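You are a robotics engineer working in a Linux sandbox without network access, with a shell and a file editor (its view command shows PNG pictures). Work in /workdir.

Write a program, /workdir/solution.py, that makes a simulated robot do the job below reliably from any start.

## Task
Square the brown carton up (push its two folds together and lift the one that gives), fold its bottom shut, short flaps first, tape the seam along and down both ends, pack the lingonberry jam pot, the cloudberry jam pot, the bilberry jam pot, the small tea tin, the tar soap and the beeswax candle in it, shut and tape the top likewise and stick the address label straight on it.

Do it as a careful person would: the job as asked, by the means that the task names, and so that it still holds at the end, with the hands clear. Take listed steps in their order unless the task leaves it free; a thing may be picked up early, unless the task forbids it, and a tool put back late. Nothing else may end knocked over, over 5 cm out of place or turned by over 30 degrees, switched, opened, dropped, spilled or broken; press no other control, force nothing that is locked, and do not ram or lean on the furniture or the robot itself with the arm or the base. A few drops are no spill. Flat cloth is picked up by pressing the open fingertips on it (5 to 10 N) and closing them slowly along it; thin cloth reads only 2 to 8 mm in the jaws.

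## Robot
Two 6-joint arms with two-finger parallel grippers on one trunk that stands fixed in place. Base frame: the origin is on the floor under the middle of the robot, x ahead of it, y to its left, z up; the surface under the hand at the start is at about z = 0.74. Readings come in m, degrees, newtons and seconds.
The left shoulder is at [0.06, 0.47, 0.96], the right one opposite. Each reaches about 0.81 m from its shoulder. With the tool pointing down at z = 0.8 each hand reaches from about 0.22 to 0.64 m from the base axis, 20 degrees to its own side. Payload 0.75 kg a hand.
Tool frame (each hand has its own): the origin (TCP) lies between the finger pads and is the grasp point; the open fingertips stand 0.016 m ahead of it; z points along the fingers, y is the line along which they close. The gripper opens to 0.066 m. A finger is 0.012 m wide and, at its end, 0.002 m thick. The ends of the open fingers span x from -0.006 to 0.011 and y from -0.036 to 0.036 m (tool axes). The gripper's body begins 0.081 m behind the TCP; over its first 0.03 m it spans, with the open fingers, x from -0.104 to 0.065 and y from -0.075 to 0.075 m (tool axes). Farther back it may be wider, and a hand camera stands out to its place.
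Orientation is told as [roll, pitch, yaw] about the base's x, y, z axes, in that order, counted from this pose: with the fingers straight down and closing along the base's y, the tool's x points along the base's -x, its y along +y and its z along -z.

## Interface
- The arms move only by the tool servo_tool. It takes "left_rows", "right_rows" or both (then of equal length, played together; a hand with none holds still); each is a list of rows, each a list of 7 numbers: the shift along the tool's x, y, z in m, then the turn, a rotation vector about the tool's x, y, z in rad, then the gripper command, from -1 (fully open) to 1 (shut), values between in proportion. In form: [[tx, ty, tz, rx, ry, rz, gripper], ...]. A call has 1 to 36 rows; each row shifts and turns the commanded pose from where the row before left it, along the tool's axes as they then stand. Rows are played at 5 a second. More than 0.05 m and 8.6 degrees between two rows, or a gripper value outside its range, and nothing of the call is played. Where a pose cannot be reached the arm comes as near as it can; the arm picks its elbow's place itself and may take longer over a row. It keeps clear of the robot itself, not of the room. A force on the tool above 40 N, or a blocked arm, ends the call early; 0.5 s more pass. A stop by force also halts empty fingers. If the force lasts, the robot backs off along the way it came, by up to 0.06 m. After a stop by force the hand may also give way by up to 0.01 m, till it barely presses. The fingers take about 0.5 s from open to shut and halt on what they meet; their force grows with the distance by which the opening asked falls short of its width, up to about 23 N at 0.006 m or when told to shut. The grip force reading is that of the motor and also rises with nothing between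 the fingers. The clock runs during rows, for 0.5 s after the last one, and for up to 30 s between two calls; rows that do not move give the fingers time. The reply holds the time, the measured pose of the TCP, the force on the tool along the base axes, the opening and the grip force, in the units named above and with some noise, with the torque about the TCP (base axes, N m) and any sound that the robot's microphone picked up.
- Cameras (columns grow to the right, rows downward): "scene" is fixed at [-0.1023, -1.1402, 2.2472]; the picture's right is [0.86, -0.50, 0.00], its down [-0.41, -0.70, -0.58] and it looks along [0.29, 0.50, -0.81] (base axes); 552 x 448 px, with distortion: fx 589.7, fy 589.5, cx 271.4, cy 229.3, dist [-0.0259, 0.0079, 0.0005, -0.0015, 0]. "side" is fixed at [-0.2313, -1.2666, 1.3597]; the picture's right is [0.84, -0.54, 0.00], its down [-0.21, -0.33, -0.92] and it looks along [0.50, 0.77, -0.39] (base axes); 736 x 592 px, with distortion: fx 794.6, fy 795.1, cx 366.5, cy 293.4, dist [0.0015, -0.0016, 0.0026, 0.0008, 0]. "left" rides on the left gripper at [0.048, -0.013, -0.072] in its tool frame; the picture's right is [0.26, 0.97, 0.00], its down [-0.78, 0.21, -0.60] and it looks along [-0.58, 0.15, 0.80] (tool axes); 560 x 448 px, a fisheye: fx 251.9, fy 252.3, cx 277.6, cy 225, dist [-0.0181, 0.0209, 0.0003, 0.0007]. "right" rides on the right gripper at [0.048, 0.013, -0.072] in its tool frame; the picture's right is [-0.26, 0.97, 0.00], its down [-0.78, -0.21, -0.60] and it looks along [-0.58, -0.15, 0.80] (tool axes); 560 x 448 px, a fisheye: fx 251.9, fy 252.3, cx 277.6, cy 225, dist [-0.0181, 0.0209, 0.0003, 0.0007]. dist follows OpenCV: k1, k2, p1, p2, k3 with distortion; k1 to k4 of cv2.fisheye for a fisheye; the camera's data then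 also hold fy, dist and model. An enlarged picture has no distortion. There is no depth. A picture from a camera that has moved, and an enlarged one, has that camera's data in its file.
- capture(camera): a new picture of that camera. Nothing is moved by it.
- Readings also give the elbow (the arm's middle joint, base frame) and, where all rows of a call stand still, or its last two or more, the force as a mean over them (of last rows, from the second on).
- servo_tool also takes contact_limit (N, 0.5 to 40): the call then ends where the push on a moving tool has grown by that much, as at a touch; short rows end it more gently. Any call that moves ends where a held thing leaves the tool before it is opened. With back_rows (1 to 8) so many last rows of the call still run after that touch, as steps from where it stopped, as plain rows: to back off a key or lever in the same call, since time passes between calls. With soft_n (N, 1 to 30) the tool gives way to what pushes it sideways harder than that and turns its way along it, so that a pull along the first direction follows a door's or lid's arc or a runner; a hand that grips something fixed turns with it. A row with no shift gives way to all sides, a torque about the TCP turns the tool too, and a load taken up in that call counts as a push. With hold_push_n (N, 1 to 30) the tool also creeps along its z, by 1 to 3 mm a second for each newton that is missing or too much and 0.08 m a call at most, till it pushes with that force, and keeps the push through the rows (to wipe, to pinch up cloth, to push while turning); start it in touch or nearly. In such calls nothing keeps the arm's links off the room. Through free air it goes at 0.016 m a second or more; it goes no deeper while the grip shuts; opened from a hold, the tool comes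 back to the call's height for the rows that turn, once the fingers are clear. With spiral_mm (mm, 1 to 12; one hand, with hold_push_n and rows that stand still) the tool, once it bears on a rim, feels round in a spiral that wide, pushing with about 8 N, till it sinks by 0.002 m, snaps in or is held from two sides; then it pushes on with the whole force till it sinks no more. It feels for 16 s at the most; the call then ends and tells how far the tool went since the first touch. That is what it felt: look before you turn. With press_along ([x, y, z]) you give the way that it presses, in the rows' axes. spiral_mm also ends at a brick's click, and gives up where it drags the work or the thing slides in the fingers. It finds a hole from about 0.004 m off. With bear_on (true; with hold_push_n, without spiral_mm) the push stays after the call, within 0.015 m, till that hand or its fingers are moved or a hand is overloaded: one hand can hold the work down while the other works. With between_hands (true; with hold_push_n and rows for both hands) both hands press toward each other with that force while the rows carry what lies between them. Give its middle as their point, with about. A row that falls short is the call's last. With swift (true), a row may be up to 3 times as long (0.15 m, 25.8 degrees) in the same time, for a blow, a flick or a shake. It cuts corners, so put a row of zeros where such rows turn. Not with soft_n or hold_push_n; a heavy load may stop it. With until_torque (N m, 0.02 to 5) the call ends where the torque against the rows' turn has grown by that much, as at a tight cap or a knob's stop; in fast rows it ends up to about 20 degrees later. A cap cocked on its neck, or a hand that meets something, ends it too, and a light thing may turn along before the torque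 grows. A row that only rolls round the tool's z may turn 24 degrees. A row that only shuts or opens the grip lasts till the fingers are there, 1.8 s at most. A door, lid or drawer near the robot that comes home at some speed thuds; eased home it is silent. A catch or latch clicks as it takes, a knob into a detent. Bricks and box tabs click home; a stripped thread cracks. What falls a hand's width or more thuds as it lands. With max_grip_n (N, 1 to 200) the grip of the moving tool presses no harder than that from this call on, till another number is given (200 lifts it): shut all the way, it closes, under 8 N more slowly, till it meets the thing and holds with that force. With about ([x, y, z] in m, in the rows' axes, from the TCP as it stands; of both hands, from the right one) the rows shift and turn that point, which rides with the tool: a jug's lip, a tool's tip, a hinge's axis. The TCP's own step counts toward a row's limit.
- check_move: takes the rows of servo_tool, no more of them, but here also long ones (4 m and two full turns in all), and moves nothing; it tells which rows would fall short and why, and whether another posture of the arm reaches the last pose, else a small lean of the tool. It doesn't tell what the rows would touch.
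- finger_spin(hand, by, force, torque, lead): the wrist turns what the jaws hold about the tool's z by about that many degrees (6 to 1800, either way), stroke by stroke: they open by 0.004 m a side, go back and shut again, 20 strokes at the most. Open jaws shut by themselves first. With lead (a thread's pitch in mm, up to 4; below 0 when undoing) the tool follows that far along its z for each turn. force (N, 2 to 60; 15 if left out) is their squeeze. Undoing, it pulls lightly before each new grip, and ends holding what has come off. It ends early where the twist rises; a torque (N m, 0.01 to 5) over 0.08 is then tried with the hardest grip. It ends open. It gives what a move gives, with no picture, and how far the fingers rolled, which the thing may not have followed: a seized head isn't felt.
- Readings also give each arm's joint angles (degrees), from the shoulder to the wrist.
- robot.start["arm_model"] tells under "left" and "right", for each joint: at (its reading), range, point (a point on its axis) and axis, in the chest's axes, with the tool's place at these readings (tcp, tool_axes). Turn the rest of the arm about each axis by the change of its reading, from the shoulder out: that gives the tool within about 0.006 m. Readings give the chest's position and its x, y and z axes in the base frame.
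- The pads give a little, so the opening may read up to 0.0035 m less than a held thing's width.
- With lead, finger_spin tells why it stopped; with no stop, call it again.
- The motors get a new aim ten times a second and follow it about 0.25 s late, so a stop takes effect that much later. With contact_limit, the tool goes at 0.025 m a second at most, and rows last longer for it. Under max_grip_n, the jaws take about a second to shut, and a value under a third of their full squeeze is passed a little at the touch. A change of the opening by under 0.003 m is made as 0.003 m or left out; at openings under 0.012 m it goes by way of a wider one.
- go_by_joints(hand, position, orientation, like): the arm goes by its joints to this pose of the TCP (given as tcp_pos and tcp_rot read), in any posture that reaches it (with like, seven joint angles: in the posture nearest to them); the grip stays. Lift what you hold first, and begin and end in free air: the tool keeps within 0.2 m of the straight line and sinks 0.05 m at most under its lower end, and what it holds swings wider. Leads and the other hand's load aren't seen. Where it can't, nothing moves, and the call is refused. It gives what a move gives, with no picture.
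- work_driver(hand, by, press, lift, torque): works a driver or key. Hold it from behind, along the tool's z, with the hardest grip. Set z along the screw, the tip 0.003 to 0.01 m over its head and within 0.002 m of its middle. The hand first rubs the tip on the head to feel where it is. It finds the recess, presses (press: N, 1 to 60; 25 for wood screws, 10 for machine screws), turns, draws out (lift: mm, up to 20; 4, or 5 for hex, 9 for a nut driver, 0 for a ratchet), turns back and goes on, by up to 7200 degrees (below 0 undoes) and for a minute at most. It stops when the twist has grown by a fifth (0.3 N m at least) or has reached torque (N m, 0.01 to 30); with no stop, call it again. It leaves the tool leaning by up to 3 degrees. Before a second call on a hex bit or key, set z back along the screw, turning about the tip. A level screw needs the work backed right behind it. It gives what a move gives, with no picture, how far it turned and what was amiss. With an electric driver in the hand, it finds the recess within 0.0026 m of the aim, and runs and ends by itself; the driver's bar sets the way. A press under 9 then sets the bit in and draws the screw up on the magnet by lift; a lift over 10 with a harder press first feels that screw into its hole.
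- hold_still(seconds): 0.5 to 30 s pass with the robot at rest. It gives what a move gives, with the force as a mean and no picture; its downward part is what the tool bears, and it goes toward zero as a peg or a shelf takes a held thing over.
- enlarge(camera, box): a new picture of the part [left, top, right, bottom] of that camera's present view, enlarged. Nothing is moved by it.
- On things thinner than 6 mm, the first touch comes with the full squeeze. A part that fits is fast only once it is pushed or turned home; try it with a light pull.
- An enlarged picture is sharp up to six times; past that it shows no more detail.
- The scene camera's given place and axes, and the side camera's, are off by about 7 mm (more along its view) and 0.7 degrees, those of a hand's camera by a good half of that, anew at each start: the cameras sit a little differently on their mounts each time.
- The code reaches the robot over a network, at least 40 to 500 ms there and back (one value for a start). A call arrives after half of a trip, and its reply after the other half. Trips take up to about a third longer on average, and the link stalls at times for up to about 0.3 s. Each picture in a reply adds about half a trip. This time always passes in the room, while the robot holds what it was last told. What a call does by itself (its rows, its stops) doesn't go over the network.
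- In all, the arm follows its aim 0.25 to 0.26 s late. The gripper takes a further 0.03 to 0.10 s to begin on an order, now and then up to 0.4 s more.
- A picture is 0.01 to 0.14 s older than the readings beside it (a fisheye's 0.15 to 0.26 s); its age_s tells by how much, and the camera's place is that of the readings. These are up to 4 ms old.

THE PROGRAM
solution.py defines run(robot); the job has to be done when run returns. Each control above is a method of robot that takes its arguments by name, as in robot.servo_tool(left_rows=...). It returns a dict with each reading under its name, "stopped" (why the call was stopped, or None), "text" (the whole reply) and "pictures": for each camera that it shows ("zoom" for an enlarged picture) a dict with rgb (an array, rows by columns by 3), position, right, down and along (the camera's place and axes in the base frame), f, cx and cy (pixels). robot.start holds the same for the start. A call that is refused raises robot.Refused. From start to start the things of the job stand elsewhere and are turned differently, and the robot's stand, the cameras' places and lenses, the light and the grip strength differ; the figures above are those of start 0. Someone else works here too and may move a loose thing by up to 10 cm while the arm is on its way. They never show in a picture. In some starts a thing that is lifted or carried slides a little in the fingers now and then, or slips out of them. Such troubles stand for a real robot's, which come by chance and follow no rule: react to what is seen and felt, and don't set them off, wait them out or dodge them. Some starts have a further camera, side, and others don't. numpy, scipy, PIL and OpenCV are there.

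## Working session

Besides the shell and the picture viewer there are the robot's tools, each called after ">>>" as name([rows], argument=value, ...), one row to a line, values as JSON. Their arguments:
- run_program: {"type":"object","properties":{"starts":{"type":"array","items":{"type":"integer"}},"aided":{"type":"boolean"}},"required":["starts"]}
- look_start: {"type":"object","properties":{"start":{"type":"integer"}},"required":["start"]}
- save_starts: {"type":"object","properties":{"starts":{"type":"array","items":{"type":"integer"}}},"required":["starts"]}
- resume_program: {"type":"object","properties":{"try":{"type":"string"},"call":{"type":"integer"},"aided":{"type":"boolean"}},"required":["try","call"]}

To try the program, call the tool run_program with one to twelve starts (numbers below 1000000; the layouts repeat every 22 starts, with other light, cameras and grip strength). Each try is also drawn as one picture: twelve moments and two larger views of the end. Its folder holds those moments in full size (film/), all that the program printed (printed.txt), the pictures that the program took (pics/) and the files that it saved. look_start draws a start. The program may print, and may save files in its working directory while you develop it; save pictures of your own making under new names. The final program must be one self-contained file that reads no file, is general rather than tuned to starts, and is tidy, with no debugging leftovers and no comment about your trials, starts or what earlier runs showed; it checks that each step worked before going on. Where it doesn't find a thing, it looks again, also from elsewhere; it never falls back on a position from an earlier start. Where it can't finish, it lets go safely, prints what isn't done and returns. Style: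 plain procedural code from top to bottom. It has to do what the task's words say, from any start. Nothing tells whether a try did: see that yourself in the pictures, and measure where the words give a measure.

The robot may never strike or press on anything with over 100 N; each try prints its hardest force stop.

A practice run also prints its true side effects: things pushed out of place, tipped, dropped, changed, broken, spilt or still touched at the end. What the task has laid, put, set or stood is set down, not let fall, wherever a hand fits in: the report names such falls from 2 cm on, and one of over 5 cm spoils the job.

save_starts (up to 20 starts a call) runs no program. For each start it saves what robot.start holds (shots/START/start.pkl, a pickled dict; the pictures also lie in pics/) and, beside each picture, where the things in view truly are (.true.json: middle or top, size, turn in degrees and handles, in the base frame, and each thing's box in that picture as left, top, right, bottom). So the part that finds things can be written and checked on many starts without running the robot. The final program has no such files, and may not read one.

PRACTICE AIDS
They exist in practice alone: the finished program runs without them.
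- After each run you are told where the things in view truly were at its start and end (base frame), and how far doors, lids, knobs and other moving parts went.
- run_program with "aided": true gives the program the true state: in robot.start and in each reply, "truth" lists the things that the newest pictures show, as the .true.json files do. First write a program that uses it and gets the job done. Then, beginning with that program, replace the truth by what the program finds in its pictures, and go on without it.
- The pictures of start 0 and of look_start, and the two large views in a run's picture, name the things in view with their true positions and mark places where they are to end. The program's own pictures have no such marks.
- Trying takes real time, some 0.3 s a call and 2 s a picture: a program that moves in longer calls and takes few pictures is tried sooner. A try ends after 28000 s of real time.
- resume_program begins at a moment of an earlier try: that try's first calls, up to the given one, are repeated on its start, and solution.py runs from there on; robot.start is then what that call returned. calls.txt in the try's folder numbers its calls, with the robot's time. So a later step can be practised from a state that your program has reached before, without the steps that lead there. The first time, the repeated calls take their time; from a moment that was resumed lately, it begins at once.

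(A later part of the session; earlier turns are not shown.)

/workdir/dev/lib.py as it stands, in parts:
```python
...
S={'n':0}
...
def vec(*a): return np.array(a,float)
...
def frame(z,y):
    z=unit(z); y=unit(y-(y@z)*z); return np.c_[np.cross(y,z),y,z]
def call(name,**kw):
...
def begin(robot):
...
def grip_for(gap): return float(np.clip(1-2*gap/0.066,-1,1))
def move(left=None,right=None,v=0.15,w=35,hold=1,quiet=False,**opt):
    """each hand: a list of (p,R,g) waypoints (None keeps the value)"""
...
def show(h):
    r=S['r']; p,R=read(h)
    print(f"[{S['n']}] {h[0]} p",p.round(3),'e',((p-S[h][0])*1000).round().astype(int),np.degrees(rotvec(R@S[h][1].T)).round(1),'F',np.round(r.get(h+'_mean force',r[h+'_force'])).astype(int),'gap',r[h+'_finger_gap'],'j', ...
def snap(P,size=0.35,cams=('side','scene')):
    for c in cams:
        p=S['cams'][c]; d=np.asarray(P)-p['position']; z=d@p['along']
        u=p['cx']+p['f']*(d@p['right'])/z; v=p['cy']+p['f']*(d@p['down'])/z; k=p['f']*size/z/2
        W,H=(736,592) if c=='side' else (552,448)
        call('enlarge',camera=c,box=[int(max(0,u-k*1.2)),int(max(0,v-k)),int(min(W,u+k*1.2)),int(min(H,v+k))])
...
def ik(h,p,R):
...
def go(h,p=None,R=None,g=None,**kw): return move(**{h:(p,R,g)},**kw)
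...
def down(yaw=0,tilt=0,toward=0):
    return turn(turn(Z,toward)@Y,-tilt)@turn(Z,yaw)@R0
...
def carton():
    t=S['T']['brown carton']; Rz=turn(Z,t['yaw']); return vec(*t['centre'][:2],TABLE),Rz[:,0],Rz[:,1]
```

View /workdir/v/a.png

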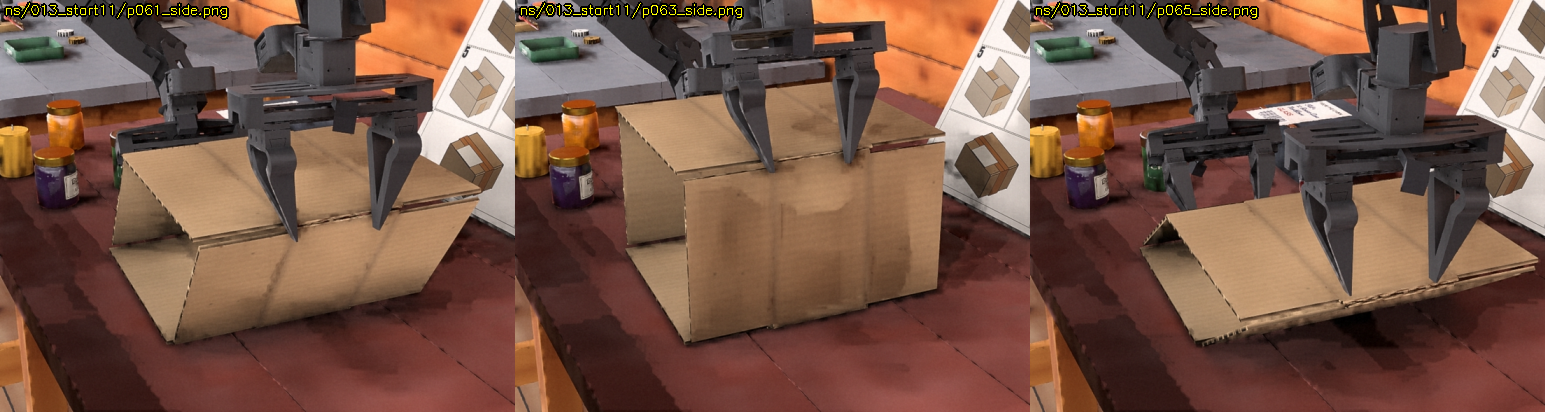

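```bash
cd /workdir; ls; ls dev runs; cat dev/lib.py
```

```text
dev
pics
runs
shots
solution.py
start0
v
dev:
build.py
e.py
geo.py
last.sh
lib.py
mont.py
t1.py
t2.py
tab.py
tab2.py

runs:
003_start0
004_start0
005_start11
006_start11
007_start11
008_start11
009_start11
010_start11
011_start11
012_start11
013_start11
import numpy as np, cv2, json, pickle, time
from scipy.spatial.transform import Rotation as Rot
TABLE=0.74
R0=np.diag([-1.,1.,-1.])
X,Y,Z=np.eye(3)
S={'n':0}
HANDS=('left','right')
def vec(*a): return np.array(a,float)
def unit(v): v=np.asarray(v,float); return v/np.linalg.norm(v)
def turn(axis,deg): return Rot.from_rotvec(unit(axis)*np.radians(deg)).as_matrix()
def rot_of(rpy): return Rot.from_euler('xyz',rpy,degrees=True).as_matrix()@R0
def rpy_of(R): return Rot.from_matrix(R@R0).as_euler('xyz',degrees=True)
def rotvec(R): return Rot.from_matrix(R).as_rotvec()
def frame(z,y):
    z=unit(z); y=unit(y-(y@z)*z); return np.c_[np.cross(y,z),y,z]
def call(name,**kw):
    S['n']+=1
    r=getattr(ROBOT,name)(**kw)
    if 't' in r: S['r']={k:v for k,v in r.items() if k not in('pictures','text')}
    if r.get('truth'): S['T']={t['name'].replace('brown carton ',''):t for t in r['truth']}
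    for c,p in r.get('pictures',{}).items():
        f=f"p{S['n']:03d}_{kw.get('camera')}"
        cv2.imwrite(f+'.png',p['rgb'][...,::-1]); json.dump({k:(v.tolist() if hasattr(v,'tolist') else v) for k,v in p.items() if k!='rgb'},open(f+'.json','w'))
    if name!='servo_tool': dump()
    return r
def dump():
    with open('state.pk','ab') as f: pickle.dump(S,f)
def read(h): r=S['r']; return np.array(r[h+'_tcp_pos']),rot_of(r[h+'_tcp_rot'])
def begin(robot):
    global ROBOT
    ROBOT=robot
    if RESUME:
        S.update(pickle.loads(RESUME)); return
    S['r']={k:v for k,v in robot.start.items() if k not in('pictures','text')}
    S['cams']={k:{a:b for a,b in v.items() if a!='rgb'} for k,v in robot.start['pictures'].items()}
    if robot.start.get('truth'): S['T']={t['name'].replace('brown carton ',''):t for t in robot.start['truth']}
    for h in HANDS: S[h]=list(read(h))+[-1.]
def grip_for(gap): return float(np.clip(1-2*gap/0.066,-1,1))
def move(left=None,right=None,v=0.15,w=35,hold=1,quiet=False,**opt):
    """each hand: a list of (p,R,g) waypoints (None keeps the value)"""
    ways={h:([t] if isinstance(t,tuple) else t) for h,t in (('left',left),('right',right)) if t is not None}
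    m=max(len(t) for t in ways.values())
    cur={h:list(S[h]) for h in ways}; poses={h:[] for h in ways}
    for i in range(m):
        nxt={}; n=1
        for h,t in ways.items():
            wp=tuple(t[min(i,len(t)-1)])+(None,None)
            nxt[h]=[cur[h][k] if wp[k] is None else wp[k] for k in range(3)]
            n=max(n,int(np.ceil(np.linalg.norm(nxt[h][0]-cur[h][0])/(v*0.2)-1e-6)),int(np.ceil(np.degrees(np.linalg.norm(rotvec(cur[h][1].T@nxt[h][1])))/(w*0.2)-1e-6)))
        for h in ways:
            a,b=cur[h],nxt[h]; rv=rotvec(a[1].T@b[1])
            poses[h]+=[[a[0]+(b[0]-a[0])*k/n,a[1]@Rot.from_rotvec(rv*k/n).as_matrix(),b[2]] for k in range(1,n+1)]
        cur=nxt
    for h in ways: poses[h]+=[poses[h][-1]]*hold
    N=len(poses[h])
    for i in range(0,N,36):
        kw={}
        for h in ways:
            rows=[]; a=S[h]
            for b in poses[h][i:i+36]:
                rows.append([float(x) for x in np.r_[a[1].T@(b[0]-a[0]),rotvec(a[1].T@b[1]),b[2]]]); a=b
            kw[h+'_rows']=rows
        r=call('servo_tool',**kw,**opt)
        for h in ways: S[h]=list(poses[h][i:i+36][-1])
        extra=[l for l in r['text'].split('\n') if not l.startswith(('t:','left_','right_','chest','left joints allow','right joints allow'))]
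        if extra: print('  !!',extra)
        if r['stopped'] or 'out of reach' in r['text']:
            for h in ways: S[h][:2]=read(h)
            dump(); break
        dump()
    if not quiet:
        for h in ways: show(h)
    return r
def show(h):
    r=S['r']; p,R=read(h)
    print(f"[{S['n']}] {h[0]} p",p.round(3),'e',((p-S[h][0])*1000).round().astype(int),np.degrees(rotvec(R@S[h][1].T)).round(1),'F',np.round(r.get(h+'_mean force',r[h+'_force'])).astype(int),'gap',r[h+'_finger_gap'],'j',np.delete(np.round(r[h+'_joint angles']).astype(int),2))
def snap(P,size=0.35,cams=('side','scene')):
    for c in cams:
        p=S['cams'][c]; d=np.asarray(P)-p['position']; z=d@p['along']
        u=p['cx']+p['f']*(d@p['right'])/z; v=p['cy']+p['f']*(d@p['down'])/z; k=p['f']*size/z/2
        W,H=(736,592) if c=='side' else (552,448)
        call('enlarge',camera=c,box=[int(max(0,u-k*1.2)),int(max(0,v-k)),int(min(W,u+k*1.2)),int(min(H,v+k))])
def angles():
    print('   ',{k:t['now'] for k,t in S['T'].items() if 'now' in t},{k:(t.get('centre',t.get('top')),t['yaw'],t.get('tilt')) for k,t in S['T'].items() if k in('brown carton','inside','red tape gun')})

def look_from(h,C,P,up):
    """tool pose with the camera at C looking at P; up = world direction of tool +x roughly"""
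    a=vec(-0.58,0.15 if h=='left' else -0.15,0.80); o=vec(0.048,-0.013 if h=='left' else 0.013,-0.072)
    A=frame(a,np.cross(a,X)); d=unit(P-C); B=frame(d,np.cross(d,up)); R=B@A.T
    return C-R@o,R

def shoulder(h): return vec(0.06,0.47 if h=='left' else -0.47,0.96)
def ik(h,p,R):
    d=p-0.1997*R[:,2]-shoulder(h); n=np.linalg.norm(d); az=np.arctan2(d[1],d[0])
    el=np.arctan2(d[2],np.hypot(d[0],d[1])); m=min(n,0.6057)
    a=np.arccos((0.3058**2+m*m-0.09)/(2*0.3058*m)); b=np.arccos((0.09+m*m-0.3058**2)/(0.6*m))
    j2=90-np.degrees(el+a)-11.2; pitch=np.degrees(b-el)
    F=turn(Z,np.degrees(az))@turn(Y,pitch); M=F.T@R
    j6=np.degrees(np.arccos(np.clip(M[0,2],-1,1))); j5=np.degrees(np.arctan2(M[1,2],-M[2,2]))
    N=(turn(X,j5)@turn(Y,j6)).T@M; j7=np.degrees(np.arctan2(N[2,1],N[1,1]))
    return round(n,3),np.round([np.degrees(az),j2,pitch+90-j2,j5,j6,j7]).astype(int)
def go(h,p=None,R=None,g=None,**kw): return move(**{h:(p,R,g)},**kw)
def fix(h,p,n=1):
    for _ in range(n): go(h,S[h][0]+(p-read(h)[0]),quiet=True)
    show(h)
def down(yaw=0,tilt=0,toward=0):
    return turn(turn(Z,toward)@Y,-tilt)@turn(Z,yaw)@R0
def pickplace(h,a,b,R,z=0.785,gap=0.066):
    a=vec(a[0],a[1],z); b=vec(b[0],b[1],z+0.002)
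    go(h,a+0.08*Z,R,-1.,v=0.2,quiet=True); go(h,a+0.04*Z,quiet=True); e=a+0.04*Z-read(h)[0]; go(h,a+e,v=0.08)
    go(h,g=1.,hold=4,max_grip_n=12)
    move(**{h:[(a+0.1*Z,),(b+0.1*Z,),(b+0.02*Z,)]},v=0.15,quiet=True); e=b+0.02*Z-read(h)[0]; go(h,b+e,v=0.05)
    go(h,g=-1.,hold=3,max_grip_n=200,quiet=True); go(h,b+0.1*Z,quiet=True)
def carton():
    t=S['T']['brown carton']; Rz=turn(Z,t['yaw']); return vec(*t['centre'][:2],TABLE),Rz[:,0],Rz[:,1]
```

```bash
cd /workdir; cat dev/e.py; cat dev/build.py; cat dev/last.sh; cat dev/geo.py; cat dev/mont.py
```

```text
def run(robot):
    begin(robot)
    O,ex,ey=carton(); az=np.degrees(np.arctan2(ex[1],ex[0]))
    A=O-0.107*ex
    RL=down(az,46,az)
    pl=A-0.012*ex-0.02*ey+0.011*Z-0.016*RL[:,2]
    move(left=[(read('left')[0]+0.02*Z-0.01*ex,),(pl+0.02*Z-0.005*ex,RL),(pl,),(pl+0.008*ex,)],v=0.06)
    def arc(th,out=0.):
        t=np.radians(th); c=vec(0.21+0.15*np.cos(t),0.15*np.sin(t)); e=np.arctan2(c[1],c[0])+np.radians(2); r=np.hypot(*c)+out
        R=down(az+180,20-np.degrees(e),az+180)
        return A+r*(np.cos(e)*ex+np.sin(e)*Z)-0.01*ey+0.009*R[:,0]-0.002*Z,R
    p,R=arc(12,0.03)
    move(right=[(p+0.04*Z,R),(p,)],v=0.06)
    move(right=[arc(a,-0.006) for a in range(14,61,9)],v=0.06); snap(O+0.07*Z,0.4,['side']); angles()
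    move(right=[arc(a,-0.006) for a in range(70,91,5)],v=0.06,hold=3); show('left'); snap(O+0.07*Z,0.4,['side']); angles()
    move(right=[arc(a,o) for a,o in ((80,0),(70,0),(60,0.003),(50,0.01),(45,0.03))],v=0.06,hold=5); snap(O+0.07*Z,0.4,['side']); angles()
import sys,pickle,glob
exp=sys.argv[1]; res=None
if len(sys.argv)>2:
    d=glob.glob(f'/workdir/runs/{sys.argv[2]}*')[0]; n=int(sys.argv[3])
    f=open(glob.glob(d+'/**/state.pk',recursive=True)[0],'rb')
    while True:
        try: S=pickle.load(f)
        except EOFError: break
        if S['n']==n: res=pickle.dumps(S)
    assert res; print(d)
open('/workdir/solution.py','w').write(f'RESUME={res!r}\n'+open('/workdir/dev/lib.py').read()+'\n'+open(exp).read())
#!/bin/bash
# montage of my pictures of the newest run: last.sh cols scale [pattern]
d=$(ls -d /workdir/runs/* | tail -1); python3 /workdir/dev/mont.py /workdir/v/a.png $1 $2 $(ls $d/p[0-9]*${3}*.png); echo $d
import numpy as np, cv2, json, glob, pickle
from scipy.spatial.transform import Rotation as Rot
def cam_axes(p): return np.array([p['right'],p['down'],p['along']],float)
def project(p,X):
    d=(np.atleast_2d(X)-np.array(p['position']))@cam_axes(p).T
    fy=p.get('fy',p['f'])
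    if p.get('model')=='fisheye':
        r=np.hypot(d[:,0],d[:,1])+1e-12; th=np.arctan2(r,d[:,2]); k=p['dist']
        td=th*(1+k[0]*th**2+k[1]*th**4+k[2]*th**6+k[3]*th**8)
        x,y=d[:,0]*td/r,d[:,1]*td/r
    else:
        x,y=d[:,0]/d[:,2],d[:,1]/d[:,2]
        if p.get('model')=='radial':
            k=p['dist']; r2=x*x+y*y; s=1+k[0]*r2+k[1]*r2*r2
            x,y=x*s+2*k[2]*x*y+k[3]*(r2+2*x*x), y*s+k[2]*(r2+2*y*y)+2*k[3]*x*y
    return np.c_[p['cx']+p['f']*x,p['cy']+fy*y]
def rays(p,uv):
    uv=np.atleast_2d(uv).astype(float)
    x=(uv[:,0]-p['cx'])/p['f']; y=(uv[:,1]-p['cy'])/p.get('fy',p['f'])
    if p.get('model')=='fisheye':
        td=np.hypot(x,y)+1e-12; th=td.copy(); k=p['dist']
        for _ in range(8): th=td/(1+k[0]*th**2+k[1]*th**4+k[2]*th**6+k[3]*th**8)
        d=np.c_[x/td*np.sin(th),y/td*np.sin(th),np.cos(th)]
    else:
        if p.get('model')=='radial':
            k=p['dist']; x0,y0=x,y
            for _ in range(6):
                r2=x*x+y*y; s=1+k[0]*r2+k[1]*r2*r2
                x,y=(x0-2*k[2]*x*y-k[3]*(r2+2*x*x))/s,(y0-k[2]*(r2+2*y*y)-2*k[3]*x*y)/s
        d=np.c_[x,y,np.ones_like(x)]; d/=np.linalg.norm(d,axis=1)[:,None]
    return d@cam_axes(p)
def on_plane(p,uv,z):
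    d=rays(p,uv); o=np.array(p['position'])
    return o+d*((z-o[2])/d[:,2])[:,None]
def topview(p,x0,x1,y0,y1,z,res):
    xs=np.arange(x1,x0,-res); ys=np.arange(y1,y0,-res)
    X,Y=np.meshgrid(xs,ys,indexing='ij')
    uv=project(p,np.c_[X.ravel(),Y.ravel(),np.full(X.size,z)]).reshape(X.shape+(2,)).astype(np.float32)
    return cv2.remap(p['rgb'],uv[...,0],uv[...,1],cv2.INTER_LINEAR)
def load(f):
    p=json.load(open(f[:-4]+'.json')); p['rgb']=cv2.imread(f)[...,::-1].copy(); return p
def truth(s):
    T={}
    for f in glob.glob(f'/workdir/shots/{s}/pics/*.true.json'):
        for t in json.load(open(f))['things']: T.setdefault(t['name'],t)
    return T
import sys, cv2, numpy as np
def mont(files, out, cols=3, scale=1.0, labels=None):
    ims=[]
    for i,f in enumerate(files):
        im=cv2.imread(f) if isinstance(f,str) else f
        if im is None: im=np.zeros((448,560,3),np.uint8)
        if scale!=1: im=cv2.resize(im,None,fx=scale,fy=scale,interpolation=cv2.INTER_AREA if scale<1 else cv2.INTER_CUBIC)
        im=im.copy()
        lab=labels[i] if labels else (f[-28:] if isinstance(f,str) else str(i))
        cv2.putText(im,lab,(4,14),0,0.45,(0,0,0),3); cv2.putText(im,lab,(4,14),0,0.45,(0,255,255),1)
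        ims.append(im)
    h=max(i.shape[0] for i in ims); w=max(i.shape[1] for i in ims)
    rows=(len(ims)+cols-1)//cols
    M=np.zeros((rows*h,cols*w,3),np.uint8)
    for k,im in enumerate(ims):
        M[(k//cols)*h:(k//cols)*h+im.shape[0],(k%cols)*w:(k%cols)*w+im.shape[1]]=im
    cv2.imwrite(out,M)
if __name__=='__main__':
    mont(sys.argv[4:],sys.argv[1],int(sys.argv[2]),float(sys.argv[3]))
```

View /workdir/start0/pics/000_scene.png

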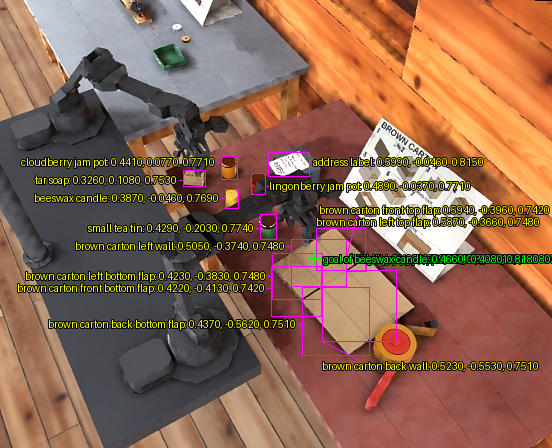

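```bash
cd /workdir; ls runs/013_start11 runs/013_start11/* | head -60; cat runs/013_start11/printed.txt | tail -30; dev/last.sh 3 0.8; ls v
```

```text
runs/013_start11/calls.txt
runs/013_start11/film.png
runs/013_start11/p061_side.json
runs/013_start11/p061_side.png
runs/013_start11/p063_side.json
runs/013_start11/p063_side.png
runs/013_start11/p065_side.json
runs/013_start11/p065_side.png
runs/013_start11/printed.txt
runs/013_start11/solution.py
runs/013_start11/state.pk

runs/013_start11:
calls.txt
film
film.png
p061_side.json
p061_side.png
p063_side.json
p063_side.png
p065_side.json
p065_side.png
pics
printed.txt
solution.py
state.pk

runs/013_start11/film:
00_82s.png
01_82s.png
02_90s.png
03_90s.png
04_90s.png
05_90s.png
06_98s.png
07_98s.png
08_98s.png
09_98s.png
10_98s.png
11_98s.png

runs/013_start11/pics:
077_zoom.json
077_zoom.png
082_zoom.json
082_zoom.png
084_zoom.json
084_zoom.png
087_zoom.json
087_zoom.png
[58] l p [0.475 0.024 0.766] e [6 4 4] [-0.  -0.1  0.6] F [-10  10   9] gap 0.0654 j [  35   56   70   60   46 -101]
[59] r p [ 0.439 -0.384  0.789] e [3 4 5] [ 0.7 -0.6  0.4] F [1 1 5] gap 0.066 j [  6  24 115  21  40 -95]
[60] r p [ 0.449 -0.288  0.877] e [ 2 -6  2] [ 0.3 -0.  -0.7] F [-9 -8  0] gap 0.066 j [ 27  23  94  -5  66 -54]
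    {'left wall': 57.0, 'right wall': 57.0, 'left bottom flap': 0.0, 'right bottom flap': -0.0, 'back wall': 123.0, 'left top flap': 0.1, 'right top flap': -0.1} {'brown carton': ([0.478, -0.101, 0.742], -94.0, 0), 'inside': ([0.436, -0.098, 0.819], -94.0, None)}
[62] r p [ 0.457 -0.206  0.901] e [ 1 -2  7] [ 0.5 -0.2  0.4] F [-9 -9  6] gap 0.066 j [ 39  36  68 -12  88 -44]
[62] l p [0.478 0.025 0.766] e [9 5 4] [-0.1 -0.1  0.9] F [-5  7  7] gap 0.0657 j [  35   56   70   60   46 -101]
    {'left wall': 90.0, 'right wall': 90.0, 'left bottom flap': 0.0, 'right bottom flap': -0.0, 'back wall': 90.0, 'left top flap': 0.1, 'right top flap': -0.1} {'brown carton': ([0.479, -0.102, 0.742], -94.0, 0), 'inside': ([0.437, -0.099, 0.818], -94.0, None)}
[64] r p [ 0.439 -0.342  0.86 ] e [-2  2 -6] [0.2 1.1 0.1] F [10  4 -3] gap 0.066 j [ 19  19 104   0  58 -66]
    {'left wall': 33.4, 'left bottom flap': 0.0, 'right wall': 33.4, 'back wall': 146.6, 'right bottom flap': -0.0, 'left top flap': 0.1, 'front bottom flap': 0.9} {'brown carton': ([0.478, -0.101, 0.742], -95.0, 0), 'inside': ([0.436, -0.098, 0.818], -95.0, None)}
/workdir/runs/013_start11
a.png
b.png
```

View /workdir/v/a.png

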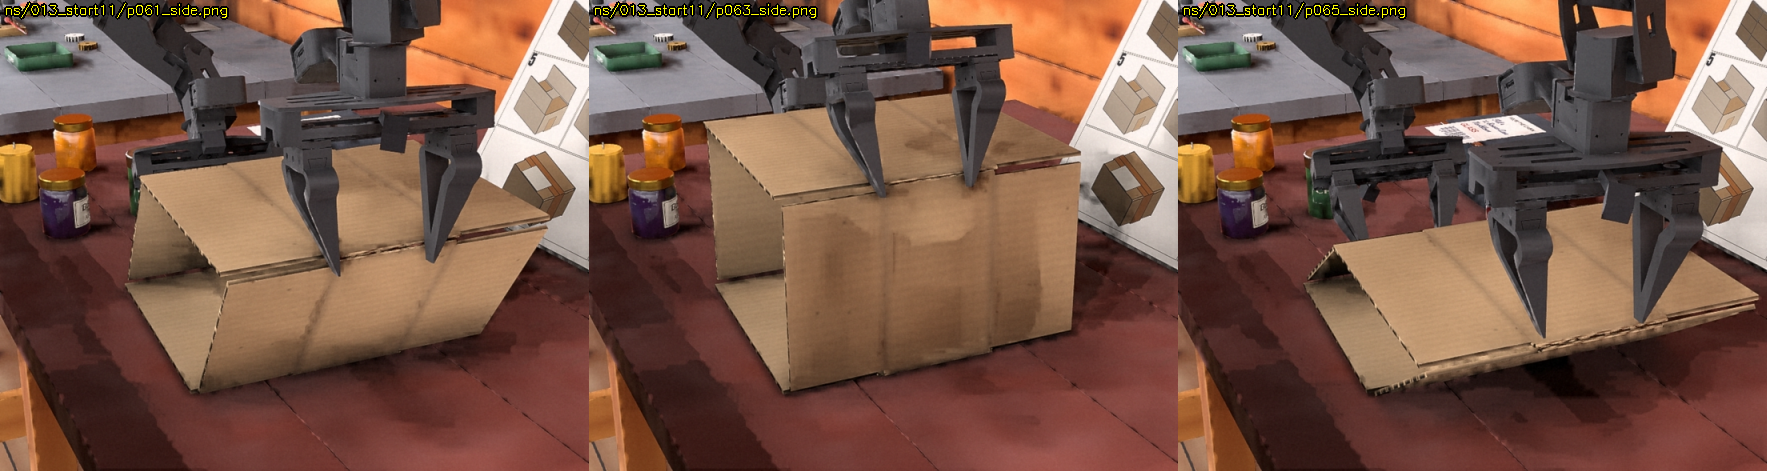

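```bash
cd /workdir; cat > dev/e.py <<'EOF'
def run(robot):
    begin(robot)
    O,ex,ey=carton(); az=np.degrees(np.arctan2(ex[1],ex[0]))
    A=O-0.107*ex
    def arc(th,out=0.):
        t=np.radians(th); c=vec(0.21+0.15*np.cos(t),0.15*np.sin(t)); e=np.arctan2(c[1],c[0])+np.radians(2); r=np.hypot(*c)+out
        R=down(az+180,20-np.degrees(e),az+180)
        return A+r*(np.cos(e)*ex+np.sin(e)*Z)-0.01*ey+0.009*R[:,0]-0.002*Z,R
    def ang():
        call('enlarge',camera='side',box=[250,200,600,480]); print(S['r']['t'],{k:t['now'] for k,t in S['T'].items() if 'now' in t and 'wall' in k})
    call('hold_still',seconds=30); show('left'); show('right')
    call('hold_still',seconds=30); show('left'); show('right'); ang()
    move(right=[arc(a,o) for a,o in ((80,0),(70,0),(60,0.003),(50,0.01),(45,0.03))],v=0.06,hold=5); ang()
    call('hold_still',seconds=20); ang()
EOF
python3 dev/build.py dev/e.py 013 63
```

```text
/workdir/runs/013_start11
```

>>> resume_program(try="013_start11", call=63, aided=true)

```text
start 11: the program ran to its end; ended at 180 s after 7 calls; force stops 0; side effects: none; picture: runs/014_start11/film.png
truly, at the start (base frame, m): brown carton middle [0.463, -0.125, 0.742], turned -96.0 degrees; lingonberry jam pot middle [0.582, 0.04, 0.771], turned -177.0 degrees; brown carton inside top [0.422, -0.121, 0.818], turned -96.0 degrees; cloudberry jam pot middle [0.36, 0.078, 0.771], turned 178.0 degrees; bilberry jam pot middle [0.352, 0.171, 0.771], turned 70.0 degrees; small tea tin middle [0.45, 0.185, 0.774], turned -1.0 degrees; tar soap middle [0.494, 0.282, 0.753], turned -86.0 degrees; beeswax candle middle [0.452, 0.042, 0.769], turned -46.0 degrees; address label middle [0.625, 0.159, 0.815], turned -93.0 degrees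; brown carton left bottom flap middle [0.384, -0.087, 0.748], turned to 0.0 degrees (shut 90.0, open 0.0); brown carton front bottom flap middle [0.378, -0.117, 0.742], turned to 0.0 degrees (shut 90.0, open 0.0); brown carton left wall middle [0.466, -0.095, 0.748], turned to 2.0 degrees (shut 90.0, open 0.0); brown carton back bottom flap middle [0.363, -0.266, 0.751], turned to 0.0 degrees (shut 90.0, open 0.0); brown carton right bottom flap middle [0.364, -0.296, 0.744], turned to -0.0 degrees (shut 90.0, open 0.0); brown carton back wall middle [0.449, -0.274, 0.751], turned to 178.0 degrees (shut 90.0, open 0.0); brown carton right wall middle [0.446, -0.304, 0.744], turned to 2.0 degrees (shut 90.0, open 0.0)
truly, at the end (base frame, m): brown carton middle [0.482, -0.102, 0.742], turned -93.0 degrees; lingonberry jam pot middle [0.592, 0.039, 0.771], turned 179.0 degrees; brown carton inside top [0.44, -0.1, 0.818], turned -93.0 degrees; cloudberry jam pot middle [0.418, 0.371, 0.771], turned 176.0 degrees; bilberry jam pot middle [0.352, 0.171, 0.771], turned 70.0 degrees; small tea tin middle [0.45, 0.185, 0.774], turned -1.0 degrees; tar soap middle [0.494, 0.282, 0.753], turned -86.0 degrees; beeswax candle middle [0.331, 0.297, 0.769], turned -47.0 degrees; address label middle [0.625, 0.159, 0.815], turned -93.0 degrees; brown carton left wall middle [0.485, -0.051, 0.796], turned to 42.6 degrees (shut 90.0, open 0.0); brown carton left bottom flap middle [0.403, -0.046, 0.796], turned to 0.0 degrees (shut 90.0, open 0.0); brown carton right wall middle [0.473, -0.263, 0.793], turned to 42.6 degrees (shut 90.0, open 0.0); brown carton right bottom flap middle [0.39, -0.258, 0.793], turned to -0.0 degrees (shut 90.0, open 0.0); brown carton left top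 flap middle [0.567, -0.056, 0.796], turned to 0.1 degrees (shut 90.0, open 0.0); brown carton back wall middle [0.476, -0.212, 0.847], turned to 137.4 degrees (shut 90.0, open 0.0); brown carton front bottom flap middle [0.396, -0.097, 0.742], turned to 0.8 degrees (shut 90.0, open 0.0)
truly, parts that move: brown carton left bottom flap turns from 90 (shut) to 0 (open) degrees: 0 at the start, 0 to 0 on the way, 0 at the end; brown carton front bottom flap turns from 90 (shut) to 0 (open) degrees: 0 at the start, 0 to 0.8 on the way, 0.8 at the end; brown carton left wall turns from 90 (shut) to 0 (open) degrees: 2 at the start, 2 to 91.4 on the way, 42.6 at the end; brown carton back bottom flap turns from 90 (shut) to 0 (open) degrees: 0 at the start, 0 to 0 on the way, 0 at the end; brown carton right bottom flap turns from 90 (shut) to 0 (open) degrees: -0 at the start, -0 to -0 on the way, -0 at the end; brown carton back wall turns from 90 (shut) to 0 (open) degrees: 178 at the start, 88.6 to 178 on the way, 137.4 at the end; brown carton right wall turns from 90 (shut) to 0 (open) degrees: 2 at the start, 2 to 91.4 on the way, 42.6 at the end; brown carton left top flap turns from 90 (shut) to 0 (open) degrees: 0.1 at the start, 0.1 to 0.1 on the way, 0.1 at the end
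[64] l p [0.479 0.024 0.766] e [10  4  4] [-0.2 -0.3  1. ] F [-2  5  6] gap 0.0657 j [  35   56   70   60   46 -101]
[64] r p [ 0.457 -0.204  0.902] e [2 0 7] [ 0.5 -0.4  0.3] F [-5 -5  7] gap 0.066 j [ 39  36  68 -12  88 -44]
[65] l p [0.478 0.024 0.766] e [9 4 4] [-0.2 -0.3  0.9] F [0 3 5] gap 0.0657 j [  35   56   70   60   46 -101]
[65] r p [ 0.457 -0.204  0.901] e [2 0 7] [ 0.5 -0.5  0.2] F [-1 -2  8] gap 0.066 j [ 39  36  68 -12  88 -43]
154.8 {'left wall': 91.4, 'right wall': 91.4, 'back wall': 88.6}
[67] r p [ 0.45  -0.341  0.859] e [-2  2 -6] [0.1 1.  0.1] F [11  4 -3] gap 0.066 j [ 18  21 102   0  59 -68]
159.4 {'left wall': 42.6, 'right wall': 42.6, 'back wall': 137.4}
180.1 {'left wall': 42.6, 'right wall': 42.6, 'back wall': 137.4}
```

```bash
cd /workdir
cat > dev/e.py <<'EOF'
def run(robot):
    begin(robot)
    O,ex,ey=carton(); az=np.degrees(np.arctan2(ex[1],ex[0]))
    def ang(pic=True):
        snap(O+0.07*Z,0.45,['side']); print(S['r']['t'],{k:t['now'] for k,t in S['T'].items() if 'now' in t and 'wall' in k},S['T']['brown carton'].get('centre'),S['T']['brown carton']['yaw'],S['T']['brown carton'].get('tilt'))
    go('right',S['right'][0]+0.1*ex+0.08*Z)
    go('left',S['left'][0]+0.11*ex-0.025*X+0.001*Z,v=0.05); ang()
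    O,ex,ey=carton(); B=O+0.105*ex+0.002*Z
    gap=0.04
    def vb(th,pre=0.,back=0.):
        t=np.radians(th); r=np.cos(t)*ex+np.sin(t)*Z; z=-(np.cos(t/2)*ex+np.sin(t/2)*Z)
        d=(gap/2)/np.tan(t/2)-0.003/np.sin(t/2)
        R=frame(z,np.cross(z,ey)); 
        return B+(0.15-pre)*r+(d-0.016-back)*z,R,grip_for(gap)
    for a in (35,90,150): print(ik('right',*vb(a)[:2]))
    p,R,g=vb(36,0,0.09)
    move(right=[(p+0.05*Z,R,-1.),(p,R,-1.),vb(36,0,0.02)[:2]+(-1.,)],v=0.1); ang()
    move(right=[vb(a,0.003) for a in range(40,81,10)],v=0.06); show('left'); ang()
    move(right=[vb(85,0.010),vb(88,0.014)],v=0.06); show('left'); ang()
    go('left',S['left'][0]-0.15*ex+0.06*Z,v=0.1); ang()
    move(right=[vb(a,0.012) for a in range(95,121,5)],v=0.06); ang()
    move(right=[vb(a,0.008) for a in range(125,151,5)],v=0.06,hold=10); ang()
    move(right=[vb(a,0.002) for a in range(145,80,-10)]+[vb(75,0,0.05)],v=0.06); ang()
EOF
python3 dev/build.py dev/e.py 013 65
```

```text
/workdir/runs/013_start11
```

>>> resume_program(try="013_start11", call=65, aided=true)

```text
start 11: the program ran to its end; ended at 119 s after 17 calls; force stops 0; side effects: none; picture: runs/015_start11/film.png
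truly, at the start (base frame, m): brown carton middle [0.463, -0.125, 0.742], turned -96.0 degrees; lingonberry jam pot middle [0.582, 0.04, 0.771], turned -177.0 degrees; brown carton inside top [0.422, -0.121, 0.818], turned -96.0 degrees; cloudberry jam pot middle [0.36, 0.078, 0.771], turned 178.0 degrees; bilberry jam pot middle [0.352, 0.171, 0.771], turned 70.0 degrees; small tea tin middle [0.45, 0.185, 0.774], turned -1.0 degrees; tar soap middle [0.494, 0.282, 0.753], turned -86.0 degrees; beeswax candle middle [0.452, 0.042, 0.769], turned -46.0 degrees; address label middle [0.625, 0.159, 0.815], turned -93.0 degrees; brown carton left bottom flap middle [0.384, -0.087, 0.748], turned to 0.0 degrees (shut 90.0, open 0.0); brown carton front bottom flap middle [0.378, -0.117, 0.742], turned to 0.0 degrees (shut 90.0, open 0.0); brown carton left wall middle [0.466, -0.095, 0.748], turned to 2.0 degrees (shut 90.0, open 0.0); brown carton back bottom flap middle [0.363, -0.266, 0.751], turned to 0.0 degrees (shut 90.0, open 0.0); brown carton right bottom flap middle [0.364, -0.296, 0.744], turned to -0.0 degrees (shut 90.0, open 0.0); brown carton back wall middle [0.449, -0.274, 0.751], turned to 178.0 degrees (shut 90.0, open 0.0); brown carton right wall middle [0.446, -0.304, 0.744], turned to 2.0 degrees (shut 90.0, open 0.0)
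truly, at the end (base frame, m): brown carton middle [0.454, -0.2, 0.742], turned -94.0 degrees; lingonberry jam pot middle [0.592, 0.039, 0.771], turned 179.0 degrees; brown carton inside top [0.412, -0.197, 0.818], turned -94.0 degrees; cloudberry jam pot middle [0.418, 0.371, 0.771], turned 176.0 degrees; bilberry jam pot middle [0.352, 0.171, 0.771], turned 70.0 degrees; small tea tin middle [0.45, 0.185, 0.774], turned -1.0 degrees; tar soap middle [0.494, 0.282, 0.753], turned -86.0 degrees; beeswax candle middle [0.331, 0.297, 0.769], turned -47.0 degrees; address label middle [0.625, 0.159, 0.815], turned -93.0 degrees; brown carton left wall middle [0.457, -0.159, 0.782], turned to 29.4 degrees (shut 90.0, open 0.0); brown carton back wall middle [0.446, -0.33, 0.819], turned to 150.6 degrees (shut 90.0, open 0.0); brown carton left top flap middle [0.539, -0.164, 0.782], turned to 0.1 degrees (shut 90.0, open 0.0); brown carton left bottom flap middle [0.375, -0.154, 0.782], turned to 0.0 degrees (shut 90.0, open 0.0); brown carton back top flap middle [0.532, -0.335, 0.819], turned to 0.0 degrees (shut 90.0, open 0.0); brown carton back bottom flap middle [0.36, -0.325, 0.819], turned to 0.0 degrees (shut 90.0, open 0.0); brown carton front top flap middle [0.54, -0.205, 0.742], turned to 0.9 degrees (shut 90.0, open 0.0)
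truly, parts that move: brown carton left bottom flap turns from 90 (shut) to 0 (open) degrees: 0 at the start, 0 to 0 on the way, 0 at the end; brown carton front bottom flap turns from 90 (shut) to 0 (open) degrees: 0 at the start, 0 to 0.9 on the way, 0.9 at the end; brown carton left wall turns from 90 (shut) to 0 (open) degrees: 2 at the start, 2 to 90 on the way, 29.4 at the end; brown carton back bottom flap turns from 90 (shut) to 0 (open) degrees: 0 at the start, 0 to 0 on the way, 0 at the end; brown carton right bottom flap turns from 90 (shut) to 0 (open) degrees: -0 at the start, -0 to -0 on the way, -0 at the end; brown carton back wall turns from 90 (shut) to 0 (open) degrees: 178 at the start, 90 to 178 on the way, 150.6 at the end; brown carton right wall turns from 90 (shut) to 0 (open) degrees: 2 at the start, 2 to 90 on the way, 29.9 at the end; brown carton left top flap turns from 90 (shut) to 0 (open) degrees: 0.1 at the start, 0.1 to 0.1 on the way, 0.1 at the end
ar as the arm can: row 9 (row 9: joint 6 at its end (1 is at the shoulder); short by 0.003 m and 5.0 degrees)']
[69] r p [ 0.435 -0.456  0.923] e [0 0 0] [0. 0. 0.] F [0 1 2] gap 0.066 j [ -18    5  121   50   56 -175]
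105.8 {'left wall': 30.0, 'back wall': 150.0, 'right wall': 30.0} [0.455, -0.2, 0.742] -94.0 0
  !! ['right hand out of reach, approached as far as the arm can: row 1 (row 1: joint 6 at its end (1 is at the shoulder); short by 0.011 m and 5.0 degrees)']
[71] r p [ 0.435 -0.456  0.923] e [0 0 0] [0. 0. 0.] F [-1  2  2] gap 0.04 j [ -18    5  121   50   56 -175]
[71] l p [ 0.452 -0.081  0.769] e [18  9  6] [-0.1 -0.3  1.7] F [-8 12  8] gap 0.0657 j [ 45  66  48  51  44 -80]
106.6 {'left wall': 30.0, 'back wall': 150.0, 'right wall': 30.0} [0.454, -0.2, 0.742] -94.0 0
  !! ['right hand out of reach, approached as far as the arm can: row 1 (row 1: joint 6 at its end (1 is at the shoulder); short by 0.009 m and 3.0 degrees)']
[73] r p [ 0.434 -0.453  0.921] e [0 0 0] [0. 0. 0.] F [-4  0  1] gap 0.04 j [ -18    6  121   50   57 -175]
[73] l p [ 0.452 -0.081  0.769] e [18  9  6] [-0.1 -0.3  1.7] F [-6 12  8] gap 0.0657 j [ 45  66  48  51  44 -80]
107.5 {'left wall': 30.0, 'back wall': 150.1, 'right wall': 30.0} [0.454, -0.2, 0.742] -94.0 0
[75] l p [0.444 0.06  0.811] e [ -1   0 -12] [0.7 0.8 0.2] F [11 -8 -7] gap 0.0657 j [  34   43   86   61   46 -104]
110.1 {'back wall': 150.1, 'right wall': 29.9} [0.454, -0.201, 0.742] -94.0 0
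  !! ['right hand out of reach, approached as far as the arm can: row 1 (row 1: joint 6 at its end (1 is at the shoulder); short by 0.007 m and 2.0 degrees)']
[77] r p [ 0.434 -0.447  0.921] e [0 0 0] [0. 0. 0.] F [-5  1  2] gap 0.04 j [ -17    6  121   50   57 -176]
111.0 {'back wall': 150.1, 'right wall': 29.9} [0.454, -0.201, 0.742] -94.0 0
  !! ['right hand out of reach, approached as far as the arm can: row 4 (row 4: joint 6 at its end (1 is at the shoulder); short by 0.012 m and 3.0 degrees)']
[79] r p [ 0.437 -0.412  0.914] e [0 0 0] [0. 0. 0.] F [-8  0  2] gap 0.04 j [ -10    7  120   48   55 -175]
112.5 {'back wall': 150.1, 'right wall': 29.9} [0.454, -0.201, 0.742] -94.0 0
  !! ['right hand out of reach, approached as far as the arm can: row 28 (row 28: joint 6 at its end (1 is at the shoulder); short by 0.004 m and 1.0 degrees)']
[81] r p [ 0.457 -0.226  0.865] e [0 0 0] [0. 0. 0.] F [10  4 -4] gap 0.04 j [  21   23  101   33   49 -175]
118.8 {'left wall': 29.4, 'back wall': 150.6} [0.454, -0.2, 0.742] -94.0 0
```

```bash
cd /workdir; dev/last.sh 4 0.7
```

```text
/workdir/runs/015_start11
```

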